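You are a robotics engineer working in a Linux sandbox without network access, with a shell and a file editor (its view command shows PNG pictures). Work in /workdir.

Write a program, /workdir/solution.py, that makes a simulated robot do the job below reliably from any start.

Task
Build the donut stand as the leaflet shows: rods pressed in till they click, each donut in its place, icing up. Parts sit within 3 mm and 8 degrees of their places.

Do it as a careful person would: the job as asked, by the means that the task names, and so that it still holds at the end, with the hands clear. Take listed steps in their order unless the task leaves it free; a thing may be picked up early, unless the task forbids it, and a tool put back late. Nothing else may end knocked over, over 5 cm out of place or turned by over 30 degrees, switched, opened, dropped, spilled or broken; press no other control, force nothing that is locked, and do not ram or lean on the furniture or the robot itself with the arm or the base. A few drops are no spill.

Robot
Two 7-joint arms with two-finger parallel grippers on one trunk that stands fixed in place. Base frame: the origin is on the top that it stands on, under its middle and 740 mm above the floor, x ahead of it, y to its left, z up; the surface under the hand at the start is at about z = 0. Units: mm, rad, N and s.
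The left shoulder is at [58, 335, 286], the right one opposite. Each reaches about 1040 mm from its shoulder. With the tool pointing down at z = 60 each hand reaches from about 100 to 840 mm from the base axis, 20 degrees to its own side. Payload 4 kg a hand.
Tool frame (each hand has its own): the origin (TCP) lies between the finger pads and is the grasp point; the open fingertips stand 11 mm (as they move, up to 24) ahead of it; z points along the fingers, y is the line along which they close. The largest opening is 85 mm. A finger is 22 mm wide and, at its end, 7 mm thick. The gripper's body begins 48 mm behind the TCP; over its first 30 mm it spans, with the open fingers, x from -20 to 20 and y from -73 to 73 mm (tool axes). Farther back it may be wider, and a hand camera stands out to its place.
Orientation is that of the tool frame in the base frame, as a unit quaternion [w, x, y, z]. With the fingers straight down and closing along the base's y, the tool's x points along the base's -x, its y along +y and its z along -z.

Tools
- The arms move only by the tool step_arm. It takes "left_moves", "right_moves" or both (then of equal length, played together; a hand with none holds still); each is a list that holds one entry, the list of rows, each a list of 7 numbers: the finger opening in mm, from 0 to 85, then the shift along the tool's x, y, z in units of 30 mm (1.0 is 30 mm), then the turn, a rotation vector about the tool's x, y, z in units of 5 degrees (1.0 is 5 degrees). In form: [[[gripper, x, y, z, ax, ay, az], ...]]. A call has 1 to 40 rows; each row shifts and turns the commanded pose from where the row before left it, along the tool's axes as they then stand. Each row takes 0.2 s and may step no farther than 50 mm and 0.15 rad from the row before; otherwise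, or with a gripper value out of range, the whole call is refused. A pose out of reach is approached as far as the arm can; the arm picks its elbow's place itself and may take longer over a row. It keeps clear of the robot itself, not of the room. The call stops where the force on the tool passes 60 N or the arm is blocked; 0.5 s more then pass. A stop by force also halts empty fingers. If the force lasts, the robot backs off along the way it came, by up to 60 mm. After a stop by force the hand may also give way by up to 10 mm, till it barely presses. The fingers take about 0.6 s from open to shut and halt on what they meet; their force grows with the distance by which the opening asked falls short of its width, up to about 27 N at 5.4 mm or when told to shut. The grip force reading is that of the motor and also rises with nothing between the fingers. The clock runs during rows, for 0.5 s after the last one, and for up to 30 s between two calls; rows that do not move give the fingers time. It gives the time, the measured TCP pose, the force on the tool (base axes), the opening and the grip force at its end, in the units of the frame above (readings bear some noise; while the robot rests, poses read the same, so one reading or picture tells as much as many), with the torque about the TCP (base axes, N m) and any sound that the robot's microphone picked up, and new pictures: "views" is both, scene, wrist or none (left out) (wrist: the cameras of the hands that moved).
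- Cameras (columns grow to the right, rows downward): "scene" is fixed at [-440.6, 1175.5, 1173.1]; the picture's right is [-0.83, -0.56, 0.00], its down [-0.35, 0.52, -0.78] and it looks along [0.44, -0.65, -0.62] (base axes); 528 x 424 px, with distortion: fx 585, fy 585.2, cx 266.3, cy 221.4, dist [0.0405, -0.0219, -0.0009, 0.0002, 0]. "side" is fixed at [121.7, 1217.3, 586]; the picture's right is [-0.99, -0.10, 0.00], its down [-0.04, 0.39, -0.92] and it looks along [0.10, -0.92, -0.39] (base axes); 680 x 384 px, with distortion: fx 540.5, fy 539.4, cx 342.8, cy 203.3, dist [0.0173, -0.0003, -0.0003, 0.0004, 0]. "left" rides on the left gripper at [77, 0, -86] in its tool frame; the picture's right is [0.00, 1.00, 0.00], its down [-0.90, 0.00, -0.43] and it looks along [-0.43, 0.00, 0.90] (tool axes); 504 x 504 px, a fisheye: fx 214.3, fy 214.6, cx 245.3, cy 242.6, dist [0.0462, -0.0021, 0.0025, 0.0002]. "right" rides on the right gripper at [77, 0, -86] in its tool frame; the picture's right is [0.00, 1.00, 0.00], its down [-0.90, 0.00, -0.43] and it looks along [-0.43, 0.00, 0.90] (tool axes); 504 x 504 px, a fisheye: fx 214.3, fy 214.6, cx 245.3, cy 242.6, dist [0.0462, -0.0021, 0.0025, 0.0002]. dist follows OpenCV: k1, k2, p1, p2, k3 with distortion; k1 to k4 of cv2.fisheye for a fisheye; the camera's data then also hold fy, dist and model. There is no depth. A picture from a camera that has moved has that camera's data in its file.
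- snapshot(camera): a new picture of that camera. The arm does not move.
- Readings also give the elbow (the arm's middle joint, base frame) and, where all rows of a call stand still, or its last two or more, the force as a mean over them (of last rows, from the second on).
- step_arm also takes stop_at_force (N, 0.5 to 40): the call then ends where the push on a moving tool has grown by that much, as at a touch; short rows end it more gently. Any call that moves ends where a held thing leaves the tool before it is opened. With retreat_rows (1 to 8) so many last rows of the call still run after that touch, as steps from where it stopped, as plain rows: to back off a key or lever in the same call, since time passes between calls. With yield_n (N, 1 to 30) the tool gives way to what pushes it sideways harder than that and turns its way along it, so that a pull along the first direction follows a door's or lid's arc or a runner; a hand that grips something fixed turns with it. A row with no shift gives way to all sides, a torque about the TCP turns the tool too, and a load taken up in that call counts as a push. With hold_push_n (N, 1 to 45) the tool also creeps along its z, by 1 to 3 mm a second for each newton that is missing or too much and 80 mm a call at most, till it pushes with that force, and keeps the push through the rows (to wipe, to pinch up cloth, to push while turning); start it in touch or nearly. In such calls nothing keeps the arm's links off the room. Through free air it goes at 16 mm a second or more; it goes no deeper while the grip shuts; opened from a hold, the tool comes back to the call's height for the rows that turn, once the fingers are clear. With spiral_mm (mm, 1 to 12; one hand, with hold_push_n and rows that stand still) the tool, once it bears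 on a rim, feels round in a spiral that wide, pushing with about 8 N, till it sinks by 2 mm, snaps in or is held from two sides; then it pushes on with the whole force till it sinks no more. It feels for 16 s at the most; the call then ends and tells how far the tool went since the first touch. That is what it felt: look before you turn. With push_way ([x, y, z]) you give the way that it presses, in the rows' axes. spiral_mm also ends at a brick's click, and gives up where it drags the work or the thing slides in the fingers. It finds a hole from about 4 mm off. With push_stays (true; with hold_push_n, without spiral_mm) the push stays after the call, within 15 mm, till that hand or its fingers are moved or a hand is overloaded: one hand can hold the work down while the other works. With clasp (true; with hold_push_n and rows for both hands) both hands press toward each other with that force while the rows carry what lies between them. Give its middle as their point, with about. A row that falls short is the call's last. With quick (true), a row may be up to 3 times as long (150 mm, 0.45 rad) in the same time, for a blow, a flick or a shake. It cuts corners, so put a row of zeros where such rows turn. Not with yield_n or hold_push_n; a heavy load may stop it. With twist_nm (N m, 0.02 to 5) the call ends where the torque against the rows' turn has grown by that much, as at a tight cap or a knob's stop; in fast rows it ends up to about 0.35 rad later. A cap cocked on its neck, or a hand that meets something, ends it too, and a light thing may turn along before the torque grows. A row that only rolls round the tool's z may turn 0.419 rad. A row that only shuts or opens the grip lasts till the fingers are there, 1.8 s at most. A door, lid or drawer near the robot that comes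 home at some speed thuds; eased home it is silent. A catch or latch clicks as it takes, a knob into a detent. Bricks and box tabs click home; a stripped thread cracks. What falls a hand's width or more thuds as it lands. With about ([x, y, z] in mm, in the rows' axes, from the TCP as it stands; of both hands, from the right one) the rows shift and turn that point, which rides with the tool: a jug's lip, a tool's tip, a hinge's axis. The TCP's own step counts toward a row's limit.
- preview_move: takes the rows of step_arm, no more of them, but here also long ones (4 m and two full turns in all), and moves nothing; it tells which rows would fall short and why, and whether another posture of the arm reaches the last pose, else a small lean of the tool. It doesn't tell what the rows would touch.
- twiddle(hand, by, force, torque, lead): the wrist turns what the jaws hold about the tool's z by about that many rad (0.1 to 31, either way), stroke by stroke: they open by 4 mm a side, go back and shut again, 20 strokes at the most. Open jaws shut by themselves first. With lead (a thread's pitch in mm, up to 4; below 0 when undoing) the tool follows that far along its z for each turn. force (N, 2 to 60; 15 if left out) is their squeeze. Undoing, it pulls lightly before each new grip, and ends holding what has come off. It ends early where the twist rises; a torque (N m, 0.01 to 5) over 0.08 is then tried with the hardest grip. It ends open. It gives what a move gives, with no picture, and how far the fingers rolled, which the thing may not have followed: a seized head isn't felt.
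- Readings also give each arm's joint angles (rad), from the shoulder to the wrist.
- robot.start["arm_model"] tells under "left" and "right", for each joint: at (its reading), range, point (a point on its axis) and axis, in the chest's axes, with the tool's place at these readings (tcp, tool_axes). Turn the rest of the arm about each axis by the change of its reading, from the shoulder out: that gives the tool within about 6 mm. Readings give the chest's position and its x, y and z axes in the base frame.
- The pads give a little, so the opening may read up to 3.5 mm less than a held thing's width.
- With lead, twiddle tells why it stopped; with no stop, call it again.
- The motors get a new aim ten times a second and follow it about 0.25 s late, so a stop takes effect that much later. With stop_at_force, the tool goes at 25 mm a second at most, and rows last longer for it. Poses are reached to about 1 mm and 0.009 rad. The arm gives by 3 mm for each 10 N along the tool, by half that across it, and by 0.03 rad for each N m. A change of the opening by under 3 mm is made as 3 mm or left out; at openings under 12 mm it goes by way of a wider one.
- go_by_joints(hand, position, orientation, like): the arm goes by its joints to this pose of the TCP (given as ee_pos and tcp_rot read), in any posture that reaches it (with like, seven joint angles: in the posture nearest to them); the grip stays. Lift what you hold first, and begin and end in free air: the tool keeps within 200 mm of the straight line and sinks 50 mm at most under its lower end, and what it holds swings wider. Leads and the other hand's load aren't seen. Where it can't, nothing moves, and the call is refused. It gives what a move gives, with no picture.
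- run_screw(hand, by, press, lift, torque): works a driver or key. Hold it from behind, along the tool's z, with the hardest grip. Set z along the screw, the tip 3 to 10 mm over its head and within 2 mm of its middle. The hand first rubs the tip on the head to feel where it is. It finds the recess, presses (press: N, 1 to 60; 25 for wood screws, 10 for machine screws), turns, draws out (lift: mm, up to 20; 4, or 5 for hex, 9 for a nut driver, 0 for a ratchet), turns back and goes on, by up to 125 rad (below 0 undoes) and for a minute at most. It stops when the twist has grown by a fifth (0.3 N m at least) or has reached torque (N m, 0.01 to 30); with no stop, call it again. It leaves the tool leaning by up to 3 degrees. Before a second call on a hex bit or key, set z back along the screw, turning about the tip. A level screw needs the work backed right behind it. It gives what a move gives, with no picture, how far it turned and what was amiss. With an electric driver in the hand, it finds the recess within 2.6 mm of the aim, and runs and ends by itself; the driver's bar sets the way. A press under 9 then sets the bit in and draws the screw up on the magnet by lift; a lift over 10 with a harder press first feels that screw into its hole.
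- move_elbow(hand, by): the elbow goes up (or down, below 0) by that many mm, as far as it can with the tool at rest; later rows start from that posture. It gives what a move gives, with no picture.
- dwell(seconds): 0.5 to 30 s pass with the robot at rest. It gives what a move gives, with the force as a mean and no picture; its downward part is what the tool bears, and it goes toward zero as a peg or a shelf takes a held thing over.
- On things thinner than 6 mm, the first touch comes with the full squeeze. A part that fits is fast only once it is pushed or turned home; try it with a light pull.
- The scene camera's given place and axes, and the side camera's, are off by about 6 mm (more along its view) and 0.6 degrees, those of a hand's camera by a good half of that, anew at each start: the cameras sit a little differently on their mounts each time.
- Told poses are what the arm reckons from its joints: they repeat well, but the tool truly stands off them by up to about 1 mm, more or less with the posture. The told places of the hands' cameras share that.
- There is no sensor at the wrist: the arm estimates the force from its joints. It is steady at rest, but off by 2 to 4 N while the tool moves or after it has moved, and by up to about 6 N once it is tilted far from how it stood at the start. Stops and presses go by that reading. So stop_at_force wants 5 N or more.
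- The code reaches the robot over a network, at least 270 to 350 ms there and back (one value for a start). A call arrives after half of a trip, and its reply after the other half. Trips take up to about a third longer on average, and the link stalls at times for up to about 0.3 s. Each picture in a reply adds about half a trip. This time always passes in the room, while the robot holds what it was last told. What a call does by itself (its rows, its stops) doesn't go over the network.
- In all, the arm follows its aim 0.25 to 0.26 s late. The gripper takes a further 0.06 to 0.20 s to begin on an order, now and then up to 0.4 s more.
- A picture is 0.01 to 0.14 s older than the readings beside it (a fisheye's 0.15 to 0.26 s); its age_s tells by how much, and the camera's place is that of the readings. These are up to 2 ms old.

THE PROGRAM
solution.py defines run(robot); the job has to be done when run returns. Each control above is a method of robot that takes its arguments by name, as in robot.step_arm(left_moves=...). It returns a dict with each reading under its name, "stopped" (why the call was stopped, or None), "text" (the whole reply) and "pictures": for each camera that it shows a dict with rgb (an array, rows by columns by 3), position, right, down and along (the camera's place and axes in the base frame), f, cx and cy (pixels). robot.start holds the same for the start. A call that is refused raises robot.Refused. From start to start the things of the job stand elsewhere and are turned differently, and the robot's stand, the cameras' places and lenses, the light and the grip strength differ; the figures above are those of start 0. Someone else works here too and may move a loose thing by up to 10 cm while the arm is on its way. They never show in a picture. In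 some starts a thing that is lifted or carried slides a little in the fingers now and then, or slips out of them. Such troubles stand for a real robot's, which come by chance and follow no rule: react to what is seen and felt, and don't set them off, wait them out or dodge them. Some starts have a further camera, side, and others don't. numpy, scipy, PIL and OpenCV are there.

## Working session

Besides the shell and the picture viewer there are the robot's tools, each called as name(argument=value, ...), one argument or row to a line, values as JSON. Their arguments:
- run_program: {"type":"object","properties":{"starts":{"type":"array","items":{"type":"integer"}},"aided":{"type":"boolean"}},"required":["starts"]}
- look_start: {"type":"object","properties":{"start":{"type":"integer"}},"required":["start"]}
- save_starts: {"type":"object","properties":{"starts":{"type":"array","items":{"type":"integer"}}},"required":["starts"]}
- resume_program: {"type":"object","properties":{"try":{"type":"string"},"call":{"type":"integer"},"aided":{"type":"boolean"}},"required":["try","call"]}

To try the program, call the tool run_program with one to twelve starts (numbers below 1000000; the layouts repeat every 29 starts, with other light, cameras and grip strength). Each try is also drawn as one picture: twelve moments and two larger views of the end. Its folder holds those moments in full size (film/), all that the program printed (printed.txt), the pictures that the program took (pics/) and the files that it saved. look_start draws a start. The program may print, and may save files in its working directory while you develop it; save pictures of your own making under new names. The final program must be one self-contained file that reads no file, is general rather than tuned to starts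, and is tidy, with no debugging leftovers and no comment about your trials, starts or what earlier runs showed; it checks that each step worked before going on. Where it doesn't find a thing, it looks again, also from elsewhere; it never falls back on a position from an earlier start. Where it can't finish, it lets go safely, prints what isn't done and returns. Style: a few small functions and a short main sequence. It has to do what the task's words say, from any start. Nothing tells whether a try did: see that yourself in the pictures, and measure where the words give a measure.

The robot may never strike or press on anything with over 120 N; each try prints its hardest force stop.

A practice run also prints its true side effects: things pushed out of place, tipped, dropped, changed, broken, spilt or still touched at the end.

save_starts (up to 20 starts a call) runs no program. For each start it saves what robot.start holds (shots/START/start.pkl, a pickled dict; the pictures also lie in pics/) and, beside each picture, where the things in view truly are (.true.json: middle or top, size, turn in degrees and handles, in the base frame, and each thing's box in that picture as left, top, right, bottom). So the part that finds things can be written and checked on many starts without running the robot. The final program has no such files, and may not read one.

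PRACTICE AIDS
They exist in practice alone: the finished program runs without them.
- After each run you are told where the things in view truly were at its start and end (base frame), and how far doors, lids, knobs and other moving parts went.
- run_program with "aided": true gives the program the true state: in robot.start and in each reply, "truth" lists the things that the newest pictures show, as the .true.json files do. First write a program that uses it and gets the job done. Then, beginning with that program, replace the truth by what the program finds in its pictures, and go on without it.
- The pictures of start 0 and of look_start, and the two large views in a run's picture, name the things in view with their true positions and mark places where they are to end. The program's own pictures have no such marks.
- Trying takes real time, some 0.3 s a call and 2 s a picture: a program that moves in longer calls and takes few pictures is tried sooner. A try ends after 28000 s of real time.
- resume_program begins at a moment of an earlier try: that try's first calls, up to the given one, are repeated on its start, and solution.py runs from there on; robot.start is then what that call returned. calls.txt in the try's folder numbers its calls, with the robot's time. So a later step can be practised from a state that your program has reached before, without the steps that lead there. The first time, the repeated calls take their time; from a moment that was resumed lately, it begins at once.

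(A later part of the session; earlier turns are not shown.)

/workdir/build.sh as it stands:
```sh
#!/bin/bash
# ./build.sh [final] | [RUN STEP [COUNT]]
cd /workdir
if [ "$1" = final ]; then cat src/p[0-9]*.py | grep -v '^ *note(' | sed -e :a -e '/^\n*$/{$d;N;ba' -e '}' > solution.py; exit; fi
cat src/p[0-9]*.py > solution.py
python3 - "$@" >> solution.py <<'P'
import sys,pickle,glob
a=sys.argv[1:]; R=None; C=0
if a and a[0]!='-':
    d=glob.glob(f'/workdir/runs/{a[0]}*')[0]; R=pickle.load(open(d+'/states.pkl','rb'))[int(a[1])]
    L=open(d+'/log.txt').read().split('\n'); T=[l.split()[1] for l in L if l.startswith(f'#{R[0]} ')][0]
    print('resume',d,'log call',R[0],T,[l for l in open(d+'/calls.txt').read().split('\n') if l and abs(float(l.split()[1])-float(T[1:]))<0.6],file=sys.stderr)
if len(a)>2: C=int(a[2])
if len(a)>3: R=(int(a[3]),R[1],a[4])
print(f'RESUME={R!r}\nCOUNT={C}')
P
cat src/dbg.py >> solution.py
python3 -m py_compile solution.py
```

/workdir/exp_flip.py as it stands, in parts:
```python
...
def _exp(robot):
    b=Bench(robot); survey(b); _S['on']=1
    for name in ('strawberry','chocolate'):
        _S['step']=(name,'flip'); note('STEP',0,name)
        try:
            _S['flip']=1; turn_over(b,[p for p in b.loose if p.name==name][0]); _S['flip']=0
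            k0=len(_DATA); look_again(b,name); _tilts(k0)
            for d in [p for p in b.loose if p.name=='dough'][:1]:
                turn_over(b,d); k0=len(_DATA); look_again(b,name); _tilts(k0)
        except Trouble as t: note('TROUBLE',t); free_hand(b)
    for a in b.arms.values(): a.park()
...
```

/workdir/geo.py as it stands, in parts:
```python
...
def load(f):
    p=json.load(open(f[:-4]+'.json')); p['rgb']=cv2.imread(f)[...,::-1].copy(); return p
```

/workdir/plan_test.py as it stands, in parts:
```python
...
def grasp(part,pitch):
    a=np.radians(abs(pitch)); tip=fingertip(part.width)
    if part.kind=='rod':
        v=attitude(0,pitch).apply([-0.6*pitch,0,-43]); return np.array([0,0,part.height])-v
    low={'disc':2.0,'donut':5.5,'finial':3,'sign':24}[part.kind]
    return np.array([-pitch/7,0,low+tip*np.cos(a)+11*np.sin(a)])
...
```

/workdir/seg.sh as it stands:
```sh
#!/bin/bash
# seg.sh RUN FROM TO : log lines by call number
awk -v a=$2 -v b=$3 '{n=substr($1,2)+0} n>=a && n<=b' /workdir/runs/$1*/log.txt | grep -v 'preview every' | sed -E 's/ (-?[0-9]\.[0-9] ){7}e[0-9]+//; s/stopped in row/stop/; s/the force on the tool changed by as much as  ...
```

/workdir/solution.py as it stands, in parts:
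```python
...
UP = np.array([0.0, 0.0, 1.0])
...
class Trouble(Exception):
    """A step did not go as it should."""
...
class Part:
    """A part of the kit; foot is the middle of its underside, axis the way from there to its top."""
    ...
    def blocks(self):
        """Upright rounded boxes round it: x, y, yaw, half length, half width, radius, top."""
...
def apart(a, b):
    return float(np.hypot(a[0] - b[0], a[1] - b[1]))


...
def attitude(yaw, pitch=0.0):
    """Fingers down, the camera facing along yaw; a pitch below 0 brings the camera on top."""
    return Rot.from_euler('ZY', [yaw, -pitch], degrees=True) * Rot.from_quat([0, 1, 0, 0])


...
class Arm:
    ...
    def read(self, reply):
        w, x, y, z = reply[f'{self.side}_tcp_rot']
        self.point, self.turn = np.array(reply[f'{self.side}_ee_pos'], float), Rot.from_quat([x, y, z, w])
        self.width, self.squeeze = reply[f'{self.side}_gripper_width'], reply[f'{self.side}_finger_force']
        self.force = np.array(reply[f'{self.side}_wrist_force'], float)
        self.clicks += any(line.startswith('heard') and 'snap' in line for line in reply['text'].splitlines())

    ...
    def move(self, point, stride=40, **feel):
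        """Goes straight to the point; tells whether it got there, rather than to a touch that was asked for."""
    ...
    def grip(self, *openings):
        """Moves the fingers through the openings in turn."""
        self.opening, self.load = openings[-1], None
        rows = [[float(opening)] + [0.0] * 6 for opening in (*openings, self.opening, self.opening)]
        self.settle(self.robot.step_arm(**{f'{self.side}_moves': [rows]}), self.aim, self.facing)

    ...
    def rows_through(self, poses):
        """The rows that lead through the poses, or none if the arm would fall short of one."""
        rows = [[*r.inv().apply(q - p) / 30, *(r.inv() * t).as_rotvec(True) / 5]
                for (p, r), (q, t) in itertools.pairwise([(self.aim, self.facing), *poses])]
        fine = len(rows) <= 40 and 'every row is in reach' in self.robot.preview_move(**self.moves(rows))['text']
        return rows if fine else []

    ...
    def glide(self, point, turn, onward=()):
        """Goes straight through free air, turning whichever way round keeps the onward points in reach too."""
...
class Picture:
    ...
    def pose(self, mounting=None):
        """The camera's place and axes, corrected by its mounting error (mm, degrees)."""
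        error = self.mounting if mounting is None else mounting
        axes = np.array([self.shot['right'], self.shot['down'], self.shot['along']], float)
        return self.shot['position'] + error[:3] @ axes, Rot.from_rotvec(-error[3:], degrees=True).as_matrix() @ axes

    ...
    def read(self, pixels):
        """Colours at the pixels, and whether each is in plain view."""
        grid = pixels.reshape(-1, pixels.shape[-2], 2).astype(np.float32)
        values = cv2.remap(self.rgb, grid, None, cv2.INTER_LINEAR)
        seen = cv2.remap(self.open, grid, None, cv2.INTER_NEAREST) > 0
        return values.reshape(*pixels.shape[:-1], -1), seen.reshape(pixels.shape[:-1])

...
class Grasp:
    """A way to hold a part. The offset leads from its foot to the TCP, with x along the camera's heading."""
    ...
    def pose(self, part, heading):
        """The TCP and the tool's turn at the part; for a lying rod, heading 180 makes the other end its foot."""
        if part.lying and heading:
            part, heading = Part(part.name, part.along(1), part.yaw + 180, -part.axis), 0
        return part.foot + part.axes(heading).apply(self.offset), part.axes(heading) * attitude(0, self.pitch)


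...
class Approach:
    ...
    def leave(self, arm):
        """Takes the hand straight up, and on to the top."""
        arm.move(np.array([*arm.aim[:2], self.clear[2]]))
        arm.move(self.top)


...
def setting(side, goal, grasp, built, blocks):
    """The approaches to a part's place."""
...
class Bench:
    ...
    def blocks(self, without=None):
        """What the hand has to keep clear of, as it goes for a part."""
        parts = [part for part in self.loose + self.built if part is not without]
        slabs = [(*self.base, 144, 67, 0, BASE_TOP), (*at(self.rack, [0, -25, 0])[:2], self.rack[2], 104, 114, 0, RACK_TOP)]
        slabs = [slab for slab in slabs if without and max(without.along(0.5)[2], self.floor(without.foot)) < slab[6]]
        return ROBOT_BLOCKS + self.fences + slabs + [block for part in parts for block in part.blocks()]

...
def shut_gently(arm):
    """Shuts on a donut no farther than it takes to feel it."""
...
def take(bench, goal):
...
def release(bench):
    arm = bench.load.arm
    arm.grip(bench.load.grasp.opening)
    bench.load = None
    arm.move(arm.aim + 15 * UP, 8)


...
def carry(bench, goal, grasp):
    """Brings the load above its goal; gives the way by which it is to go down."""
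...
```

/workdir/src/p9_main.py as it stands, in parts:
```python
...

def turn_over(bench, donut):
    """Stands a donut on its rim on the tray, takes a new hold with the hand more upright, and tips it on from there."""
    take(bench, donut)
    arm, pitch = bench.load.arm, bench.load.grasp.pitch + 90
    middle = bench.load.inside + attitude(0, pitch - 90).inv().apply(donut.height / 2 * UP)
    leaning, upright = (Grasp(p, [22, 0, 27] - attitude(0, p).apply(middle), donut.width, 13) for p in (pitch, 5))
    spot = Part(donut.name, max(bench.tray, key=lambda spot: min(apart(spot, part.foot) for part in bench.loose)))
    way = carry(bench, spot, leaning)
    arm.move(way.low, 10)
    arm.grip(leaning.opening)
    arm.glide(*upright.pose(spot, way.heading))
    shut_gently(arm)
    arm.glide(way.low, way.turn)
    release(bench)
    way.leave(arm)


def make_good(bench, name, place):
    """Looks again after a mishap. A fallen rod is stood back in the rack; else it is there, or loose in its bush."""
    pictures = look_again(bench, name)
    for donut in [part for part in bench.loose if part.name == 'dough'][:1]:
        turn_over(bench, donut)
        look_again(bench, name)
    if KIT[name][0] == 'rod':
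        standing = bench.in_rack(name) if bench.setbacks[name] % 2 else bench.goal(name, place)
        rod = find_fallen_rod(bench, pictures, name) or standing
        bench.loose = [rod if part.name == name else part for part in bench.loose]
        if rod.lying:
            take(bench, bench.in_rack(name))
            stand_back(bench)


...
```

run_program(
  starts=[1,2],
  aided=true,
)

```text
start 1: the program ran to its end; ended at 468 s after 189 calls; force stops 0; side effects: none; picture: runs/043_start1/film.png
truly, at the start (base frame, mm): marble base middle [266.0, -164.0, 12.0], turned 18.0 degrees; oak disc middle [330.0, -381.0, 26.0], turned -84.0 degrees; strawberry ring donut middle [209.0, 213.0, 18.0], turned -124.0 degrees; vanilla ring donut middle [288.0, 220.0, 18.0], turned -77.0 degrees; chocolate ring donut middle [131.0, 207.0, 18.0], turned -30.0 degrees; horseshoe finial middle [260.0, -393.0, 52.0], turned -84.0 degrees; oak disc middle [338.0, -455.0, 26.0], turned -84.0 degrees; chocolate ring donut middle [137.0, 128.0, 18.0], turned 158.0 degrees; strawberry ring donut middle [216.0, 135.0, 18.0], turned -155.0 degrees; vanilla ring donut middle [295.0, 141.0, 18.0], turned -108.0 degrees; strawberry ring donut middle [223.0, 56.0, 18.0], turned -61.0 degrees; trophy finial middle [268.0, -463.0, 51.0], turned -84.0 degrees; oak disc middle [346.0, -530.0, 26.0], turned -84.0 degrees; vanilla ring donut middle [302.0, 63.0, 18.0], turned 127.0 degrees; chocolate ring donut middle [144.0, 49.0, 18.0], turned 174.0 degrees; rose finial middle [275.0, -533.0, 51.0], turned -84.0 degrees
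truly, at the end (base frame, mm): marble base middle [266.0, -164.0, 12.0], turned 18.0 degrees; oak disc middle [330.0, -381.0, 26.0], turned -84.0 degrees; strawberry ring donut middle [231.0, 219.0, 31.0], turned -67.0 degrees; vanilla ring donut middle [288.0, 220.0, 18.0], turned -77.0 degrees; chocolate ring donut middle [111.0, 198.0, 31.0], turned -71.0 degrees; horseshoe finial middle [260.0, -393.0, 52.0], turned -84.0 degrees; oak disc middle [338.0, -455.0, 26.0], turned -84.0 degrees; chocolate ring donut middle [137.0, 128.0, 18.0], turned 158.0 degrees; strawberry ring donut middle [216.0, 135.0, 18.0], turned -155.0 degrees; vanilla ring donut middle [295.0, 141.0, 18.0], turned -108.0 degrees; strawberry ring donut middle [223.0, 56.0, 18.0], turned -61.0 degrees; trophy finial middle [268.0, -463.0, 51.0], turned -84.0 degrees; oak disc middle [346.0, -530.0, 26.0], turned -84.0 degrees; vanilla ring donut middle [302.0, 63.0, 18.0], turned 127.0 degrees; chocolate ring donut middle [144.0, 49.0, 18.0], turned 174.0 degrees; rose finial middle [275.0, -533.0, 51.0], turned -84.0 degrees

start 2: the program ran to its end; ended at 560 s after 229 calls; force stops 0; side effects: none; picture: runs/043_start2/film.png
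truly, at the start (base frame, mm): marble base middle [228.0, 44.0, 12.0], turned -29.0 degrees; oak disc middle [265.0, -191.0, 26.0], turned -73.0 degrees; strawberry ring donut middle [294.0, 405.0, 18.0], turned -133.0 degrees; vanilla ring donut middle [372.0, 399.0, 18.0], turned -86.0 degrees; chocolate ring donut middle [215.0, 411.0, 18.0], turned -39.0 degrees; horseshoe finial middle [200.0, -216.0, 52.0], turned -73.0 degrees; oak disc middle [287.0, -262.0, 26.0], turned -73.0 degrees; chocolate ring donut middle [209.0, 332.0, 18.0], turned 149.0 degrees; strawberry ring donut middle [288.0, 326.0, 18.0], turned -164.0 degrees; vanilla ring donut middle [367.0, 320.0, 18.0], turned -117.0 degrees; strawberry ring donut middle [282.0, 247.0, 18.0], turned -70.0 degrees; trophy finial middle [221.0, -283.0, 51.0], turned -73.0 degrees; oak disc middle [310.0, -334.0, 26.0], turned -73.0 degrees; vanilla ring donut middle [361.0, 242.0, 18.0], turned 118.0 degrees; chocolate ring donut middle [203.0, 253.0, 18.0], turned 165.0 degrees; rose finial middle [242.0, -350.0, 51.0], turned -73.0 degrees
truly, at the end (base frame, mm): marble base middle [228.0, 44.0, 12.0], turned -29.0 degrees; oak disc middle [265.0, -191.0, 26.0], turned -73.0 degrees; strawberry ring donut middle [294.0, 405.0, 18.0], turned -133.0 degrees; vanilla ring donut middle [372.0, 399.0, 18.0], turned -86.0 degrees; chocolate ring donut middle [215.0, 411.0, 18.0], turned -39.0 degrees; horseshoe finial middle [200.0, -216.0, 52.0], turned -73.0 degrees; oak disc middle [287.0, -262.0, 26.0], turned -73.0 degrees; chocolate ring donut middle [209.0, 332.0, 18.0], turned 149.0 degrees; strawberry ring donut middle [288.0, 326.0, 18.0], turned -164.0 degrees; vanilla ring donut middle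 [367.0, 320.0, 18.0], turned -117.0 degrees; strawberry ring donut middle [299.0, 261.0, 31.0], turned 130.0 degrees; trophy finial middle [221.0, -283.0, 51.0], turned -73.0 degrees; oak disc middle [310.0, -334.0, 26.0], turned -73.0 degrees; vanilla ring donut middle [361.0, 242.0, 18.0], turned 118.0 degrees; chocolate ring donut middle [207.0, 275.0, 31.0], turned -10.0 degrees; rose finial middle [242.0, -350.0, 51.0], turned -73.0 degrees
```

```bash
cd /workdir && grep -h 'TILTS\|TROUBLE\| take \| set \|thud' runs/043*/log.txt | cut -c1-150; for s in 1 2; do n=$(grep ' set ' runs/043_start$s/log.txt | tail -1 | cut -d' ' -f1 | tr -d '#'); ./seg.sh 043_start$s $n $((n+22)) 220 | grep -v dwel; done; cat runs/043*/printed.txt
```

```text
#65 t187 take strawberry right -48 54 0 1.06
#84 t220 set 20 0.83
#125 t320 TILTS {('str', (233.0, 221.0, 31.0), 90)}
#125 t320 take chocolate left -42 54 260 0.78
#145 t354 set 200 1.05
#188 t459 TILTS {('str', (231.0, 219.0, 31.0), 90), ('cho', (111.0, 198.0, 31.0), 90)}
#61 t164 take strawberry right -48 54 200 1.02
#80 t203 set 180 1.10
#105 t256 TILTS {('str', (291.0, 252.0, 18.0), 180)}
#105 t256 take dough right -42 54 220 1.03
#125 t295 set 40 1.06
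#166 t405 TILTS {('str', (299.0, 261.0, 31.0), 90)}
#166 t405 take chocolate left -48 54 260 0.72
#185 t438 set 80 0.49
#228 t551 TILTS {('cho', (207.0, 275.0, 31.0), 90), ('str', (299.0, 261.0, 31.0), 90)}
#145 t354 set 200 1.05
#146 t354 REFUSED go_by_joints it found no way there; nothing moved
#148 t359  . step l 124.8 202.2 254.1 F -0.3 -0.2 -2.2 w 49.60 1.10 
#150 t361  . step l 123.9 202.4 99.0 F -0.5 -0.7 -2.0 w 49.60 0.80 
#151 t363  . step l 124.7 202.0 39.0 F -0.4 0.0 -1.2 w 49.60 1.10 
#152 t365  . step l 124.6 202.3 39.1 F -0.8 0.0 -0.9 w 67.60 0.10 
#153 t365  . preview left hand would fall short: row 2, 3, 4, 5, 6 (row 2: joint 4 at its end (1 is at the shoulder); short by 2.0 mm and 0.087 rad; no clear posture reaches the last pose from here; it does with the tool
#154 t368  . step l 124.6 202.3 39.5 F -0.9 -0.4 1.3 w 48.30 2.60 
#158 t374 felt 49 48.30 2.52
#160 t375  . step l 124.6 202.3 39.5 F -0.6 0.0 1.0 w 48.30 2.70 
#161 t377  . step l 124.6 202.3 39.5 F -0.3 0.0 -0.9 w 67.20 0.00 
#162 t378  . step l 124.8 202.4 53.9 F -0.1 -0.5 -1.5 w 67.20 0.10 
#163 t379  . step l 125.1 202.7 99.1 F -0.1 -0.6 -1.3 w 67.20 0.10 
#164 t381  . step l 124.8 203.2 253.9 F -0.8 1.1 -1.3 w 67.20 0.10 
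#165 t391  . go_b l 149.9 820.6 349.8 F 0.2 0.1 1.0 w 67.20 0.10 
#166 t394  . go_b r 329.8 -619.7 330.0 F 0.1 -0.8 1.2 w 66.80 0.00 
#167 t394 picture 28
#185 t438  . step l 202.4 247.2 245.0 F -0.4 0.4 -1.1 w 48.80 1.40 
#185 t438 set 80 0.49
#186 t438 REFUSED go_by_joints it found no way there; nothing moved
#188 t450  . step l 205.6 262.9 253.1 F -0.1 -0.7 0.0 w 48.80 1.70 
#190 t452  . step l 205.0 263.8 97.6 F 0.3 0.6 -0.6 w 48.80 1.90 
#191 t454  . step l 205.0 263.9 38.8 F -1.5 1.2 3.5 w 49.20 3.00 
#192 t455  . step l 204.9 263.4 38.5 F -1.8 1.2 1.1 w 66.80 0.00 
#193 t455  . preview left hand would fall short: row 3, 4, 5 (row 3: joint 4 at its end (1 is at the shoulder); short by 2.0 mm and 0.122 rad; no clear posture reaches the last pose from here; it does with the tool turne
#194 t458  . step l 204.8 263.4 38.9 F -2.0 1.1 2.8 w 49.20 2.20 
#198 t464 felt 49 49.20 2.30
#200 t466  . step l 204.9 263.4 38.8 F -1.9 1.1 2.6 w 49.20 2.10 
#201 t468  . step l 205.0 263.5 37.6 F -1.0 0.1 1.2 w 66.80 0.00 
#202 t469  . step l 204.8 263.5 53.0 F -1.3 0.0 -1.0 w 66.80 0.00 
#203 t470  . step l 205.0 263.5 97.8 F -1.3 -0.8 0.2 w 66.80 0.00 
#204 t472  . step l 205.3 263.3 253.0 F -0.3 -0.4 -1.5 w 66.80 0.00 
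#205 t481  . go_b l 150.1 820.0 350.4 F -0.1 -0.1 1.6 w 66.80 0.00 
#206 t484  . go_b r 330.3 -619.5 330.6 F 2.5 -1.2 -0.6 w 67.20 0.00 
#207 t484 picture 32
```

```bash
cd /workdir && python3 - <<'E'
s=open('src/p9_main.py').read()
a=s.index('def turn_over('); b=s.index('def make_good(')
s=s[:a]+'''def turn_over(bench, donut):
    """Stands a donut on its rim on the tray, takes a new hold with the hand more upright, and tips it on from there."""
    def headings(spot):
        return [way.heading for way in setting(arm.side, spot, upright, [], bench.blocks())]

    take(bench, donut)
    arm, pitch = bench.load.arm, bench.load.grasp.pitch
    middle = bench.load.inside + attitude(0, pitch).inv().apply(donut.height / 2 * UP)
    leaning, upright = (Grasp(p, [22, 0, 27] - attitude(0, p).apply(middle), donut.width, 13) for p in (pitch + 90, 12))
    free = [Part(donut.name, spot) for spot in bench.tray if all(apart(spot, part.foot) > 70 for part in bench.loose)]
    spot = max(free or [donut], key=lambda spot: len(headings(spot)))
    leaning.headings = headings(spot)
    way = carry(bench, spot, leaning)
    arm.move(way.low, 10)
    if not arm.rows_through([upright.pose(spot, way.heading)]):
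        raise Trouble('there is no room to turn it over')
    arm.grip(leaning.opening)
    arm.glide(*upright.pose(spot, way.heading))
    shut_gently(arm)
    arm.glide(way.low, way.turn)
    release(bench)
    way.leave(arm)


'''+s[b:]
open('src/p9_main.py','w').write(s)
E
sed -i "s/except Trouble as t: note('TROUBLE',t); free_hand(b)/except Trouble as t: note('TROUBLE',t); _S['flip']=0; free_hand(b)/" exp_flip.py
./build.sh - 0 0 && cat exp_flip.py >> solution.py && python3 -m py_compile solution.py && echo ok
```

```text
ok
```

run_program(
  starts=[1,3],
  aided=true,
)

```text
start 1: the program ran to its end; ended at 385 s after 158 calls; force stops 0; side effects: none; picture: runs/044_start1/film.png
truly, at the start (base frame, mm): marble base middle [266.0, -164.0, 12.0], turned 18.0 degrees; oak disc middle [330.0, -381.0, 26.0], turned -84.0 degrees; strawberry ring donut middle [209.0, 213.0, 18.0], turned -124.0 degrees; vanilla ring donut middle [288.0, 220.0, 18.0], turned -77.0 degrees; chocolate ring donut middle [131.0, 207.0, 18.0], turned -30.0 degrees; horseshoe finial middle [260.0, -393.0, 52.0], turned -84.0 degrees; oak disc middle [338.0, -455.0, 26.0], turned -84.0 degrees; chocolate ring donut middle [137.0, 128.0, 18.0], turned 158.0 degrees; strawberry ring donut middle [216.0, 135.0, 18.0], turned -155.0 degrees; vanilla ring donut middle [295.0, 141.0, 18.0], turned -108.0 degrees; strawberry ring donut middle [223.0, 56.0, 18.0], turned -61.0 degrees; trophy finial middle [268.0, -463.0, 51.0], turned -84.0 degrees; oak disc middle [346.0, -530.0, 26.0], turned -84.0 degrees; vanilla ring donut middle [302.0, 63.0, 18.0], turned 127.0 degrees; chocolate ring donut middle [144.0, 49.0, 18.0], turned 174.0 degrees; rose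 finial middle [275.0, -533.0, 51.0], turned -84.0 degrees
truly, at the end (base frame, mm): marble base middle [266.0, -164.0, 12.0], turned 18.0 degrees; oak disc middle [330.0, -381.0, 26.0], turned -84.0 degrees; strawberry ring donut middle [236.0, 222.0, 31.0], turned -70.0 degrees; vanilla ring donut middle [288.0, 220.0, 18.0], turned -77.0 degrees; chocolate ring donut middle [129.0, 207.0, 18.0], turned -28.0 degrees; horseshoe finial middle [260.0, -393.0, 52.0], turned -84.0 degrees; oak disc middle [338.0, -455.0, 26.0], turned -84.0 degrees; chocolate ring donut middle [137.0, 128.0, 18.0], turned 158.0 degrees; strawberry ring donut middle [216.0, 135.0, 18.0], turned -155.0 degrees; vanilla ring donut middle [295.0, 141.0, 18.0], turned -108.0 degrees; strawberry ring donut middle [223.0, 56.0, 18.0], turned -61.0 degrees; trophy finial middle [268.0, -463.0, 51.0], turned -84.0 degrees; oak disc middle [346.0, -530.0, 26.0], turned -84.0 degrees; vanilla ring donut middle [302.0, 63.0, 18.0], turned 127.0 degrees; chocolate ring donut middle [144.0, 49.0, 18.0], turned 174.0 degrees; rose finial middle [275.0, -533.0, 51.0], turned -84.0 degrees

start 3: the program ran to its end; ended at 451 s after 186 calls; force stops 0; side effects: none; picture: runs/044_start3/film.png
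truly, at the start (base frame, mm): marble base middle [277.0, -353.0, 12.0], turned -87.0 degrees; oak disc middle [262.0, -557.0, 26.0], turned -90.0 degrees; strawberry ring donut middle [320.0, 14.0, 18.0], turned -129.0 degrees; vanilla ring donut middle [399.0, 14.0, 18.0], turned -82.0 degrees; chocolate ring donut middle [241.0, 14.0, 18.0], turned -35.0 degrees; horseshoe finial middle [192.0, -563.0, 52.0], turned -90.0 degrees; oak disc middle [263.0, -632.0, 26.0], turned -90.0 degrees; chocolate ring donut middle [241.0, -65.0, 18.0], turned 153.0 degrees; strawberry ring donut middle [320.0, -65.0, 18.0], turned -160.0 degrees; vanilla ring donut middle [399.0, -65.0, 18.0], turned -113.0 degrees; strawberry ring donut middle [320.0, -144.0, 18.0], turned -66.0 degrees; trophy finial middle [193.0, -633.0, 51.0], turned -90.0 degrees; oak disc middle [263.0, -707.0, 26.0], turned -90.0 degrees; vanilla ring donut middle [399.0, -144.0, 18.0], turned 122.0 degrees; chocolate ring donut middle [241.0, -144.0, 18.0], turned 169.0 degrees; rose finial middle [193.0, -703.0, 51.0], turned -90.0 degrees
truly, at the end (base frame, mm): marble base middle [277.0, -353.0, 12.0], turned -87.0 degrees; oak disc middle [262.0, -557.0, 26.0], turned -90.0 degrees; strawberry ring donut middle [344.0, 24.0, 31.0], turned -70.0 degrees; vanilla ring donut middle [399.0, 14.0, 18.0], turned -82.0 degrees; chocolate ring donut middle [241.0, 14.0, 18.0], turned -35.0 degrees; horseshoe finial middle [192.0, -563.0, 52.0], turned -90.0 degrees; oak disc middle [263.0, -632.0, 26.0], turned -90.0 degrees; chocolate ring donut middle [241.0, -65.0, 18.0], turned 153.0 degrees; strawberry ring donut middle [320.0, -65.0, 18.0], turned -160.0 degrees; vanilla ring donut middle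 [399.0, -65.0, 18.0], turned -113.0 degrees; strawberry ring donut middle [320.0, -144.0, 18.0], turned -66.0 degrees; trophy finial middle [193.0, -633.0, 51.0], turned -90.0 degrees; oak disc middle [263.0, -707.0, 26.0], turned -90.0 degrees; vanilla ring donut middle [399.0, -144.0, 18.0], turned 122.0 degrees; chocolate ring donut middle [241.0, -144.0, 18.0], turned 169.0 degrees; rose finial middle [193.0, -703.0, 51.0], turned -90.0 degrees
```

```bash
cd /workdir; ls; ls runs | tail -8; wc -l src/*.py; cat exp_flip.py
```

```text
__pycache__
build.sh
cal.py
crop.py
d0r.npy
d1.py
dg.py
dg2.py
dg3.py
dry.py
ed.py
ex.py
ex2.py
exp1.py
exp_drop.py
exp_flip.py
fk.py
fr.py
fy.py
fy2.py
geo.py
gridv.py
lay.py
lg.sh
mont.py
mv.py
mv2.py
near.py
off.py
pics
plan_test.py
pt2.py
pt3.py
rk.py
rods.py
runs
seg.sh
shots
sign_test.py
sign_test2.py
slide.py
slips.py
slips2.py
solution.py
src
src_v1
src_v2
src_v3
src_v4
src_v5
src_v6
start0
t1.py
t10.py
t11.py
t12.py
t13.py
t14.py
t15.py
t16.py
t17.py
t18.py
t19.py
t2.py
t20.py
t21.py
t22.py
t3.py
t4.py
t5.py
t6.py
t7.py
t8.py
t9.py
tr.py
v
vt.py
041_start1
041_start2
042_start1
042_start2
043_start1
043_start2
044_start1
044_start3
   67 src/dbg.py
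  121 src/p1_model.py
  233 src/p2_arm.py
   55 src/p3_picture.py
  117 src/p4_find.py
  141 src/p5_edges.py
  117 src/p6_plan.py
  166 src/p7_job.py
  307 src/p8_hand.py
  163 src/p9_main.py
 1487 total

_grasps=grasps; _ts=take_stock
def grasps(part):
    if _S.get('flip'): return _grasps(Part("dough",part.foot))
    return _grasps(part)
def take_stock(b,pictures):
    if not _S.get('on'): return _ts(b,pictures)
    _ts(b,pictures); discs=[p for p in b.loose if p.name=='disc']
    b.loose+=[p for p in find_rings(b,pictures,'dough') if all(apart(p.foot,d.foot)>30 for d in discs)]
    note('names',str([p.name[:3] for p in b.loose if p.kind=='donut'])); return len(b.loose)==19
def _tilts(k0):
    T={(t['name'][:3],tuple(t['centre']),t['tilt']) for d in _DATA[k0:] for t in d['truth'] or [] if 'donut' in t['name'] and t['tilt']>3}
    note('TILTS',str(T))
def _exp(robot):
    b=Bench(robot); survey(b); _S['on']=1
    for name in ('strawberry','chocolate'):
        _S['step']=(name,'flip'); note('STEP',0,name)
        try:
            _S['flip']=1; turn_over(b,[p for p in b.loose if p.name==name][0]); _S['flip']=0
            k0=len(_DATA); look_again(b,name); _tilts(k0)
            for d in [p for p in b.loose if p.name=='dough'][:1]:
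                turn_over(b,d); k0=len(_DATA); look_again(b,name); _tilts(k0)
        except Trouble as t: note('TROUBLE',t); _S['flip']=0; free_hand(b)
    for a in b.arms.values(): a.park()
_run=_exp
```

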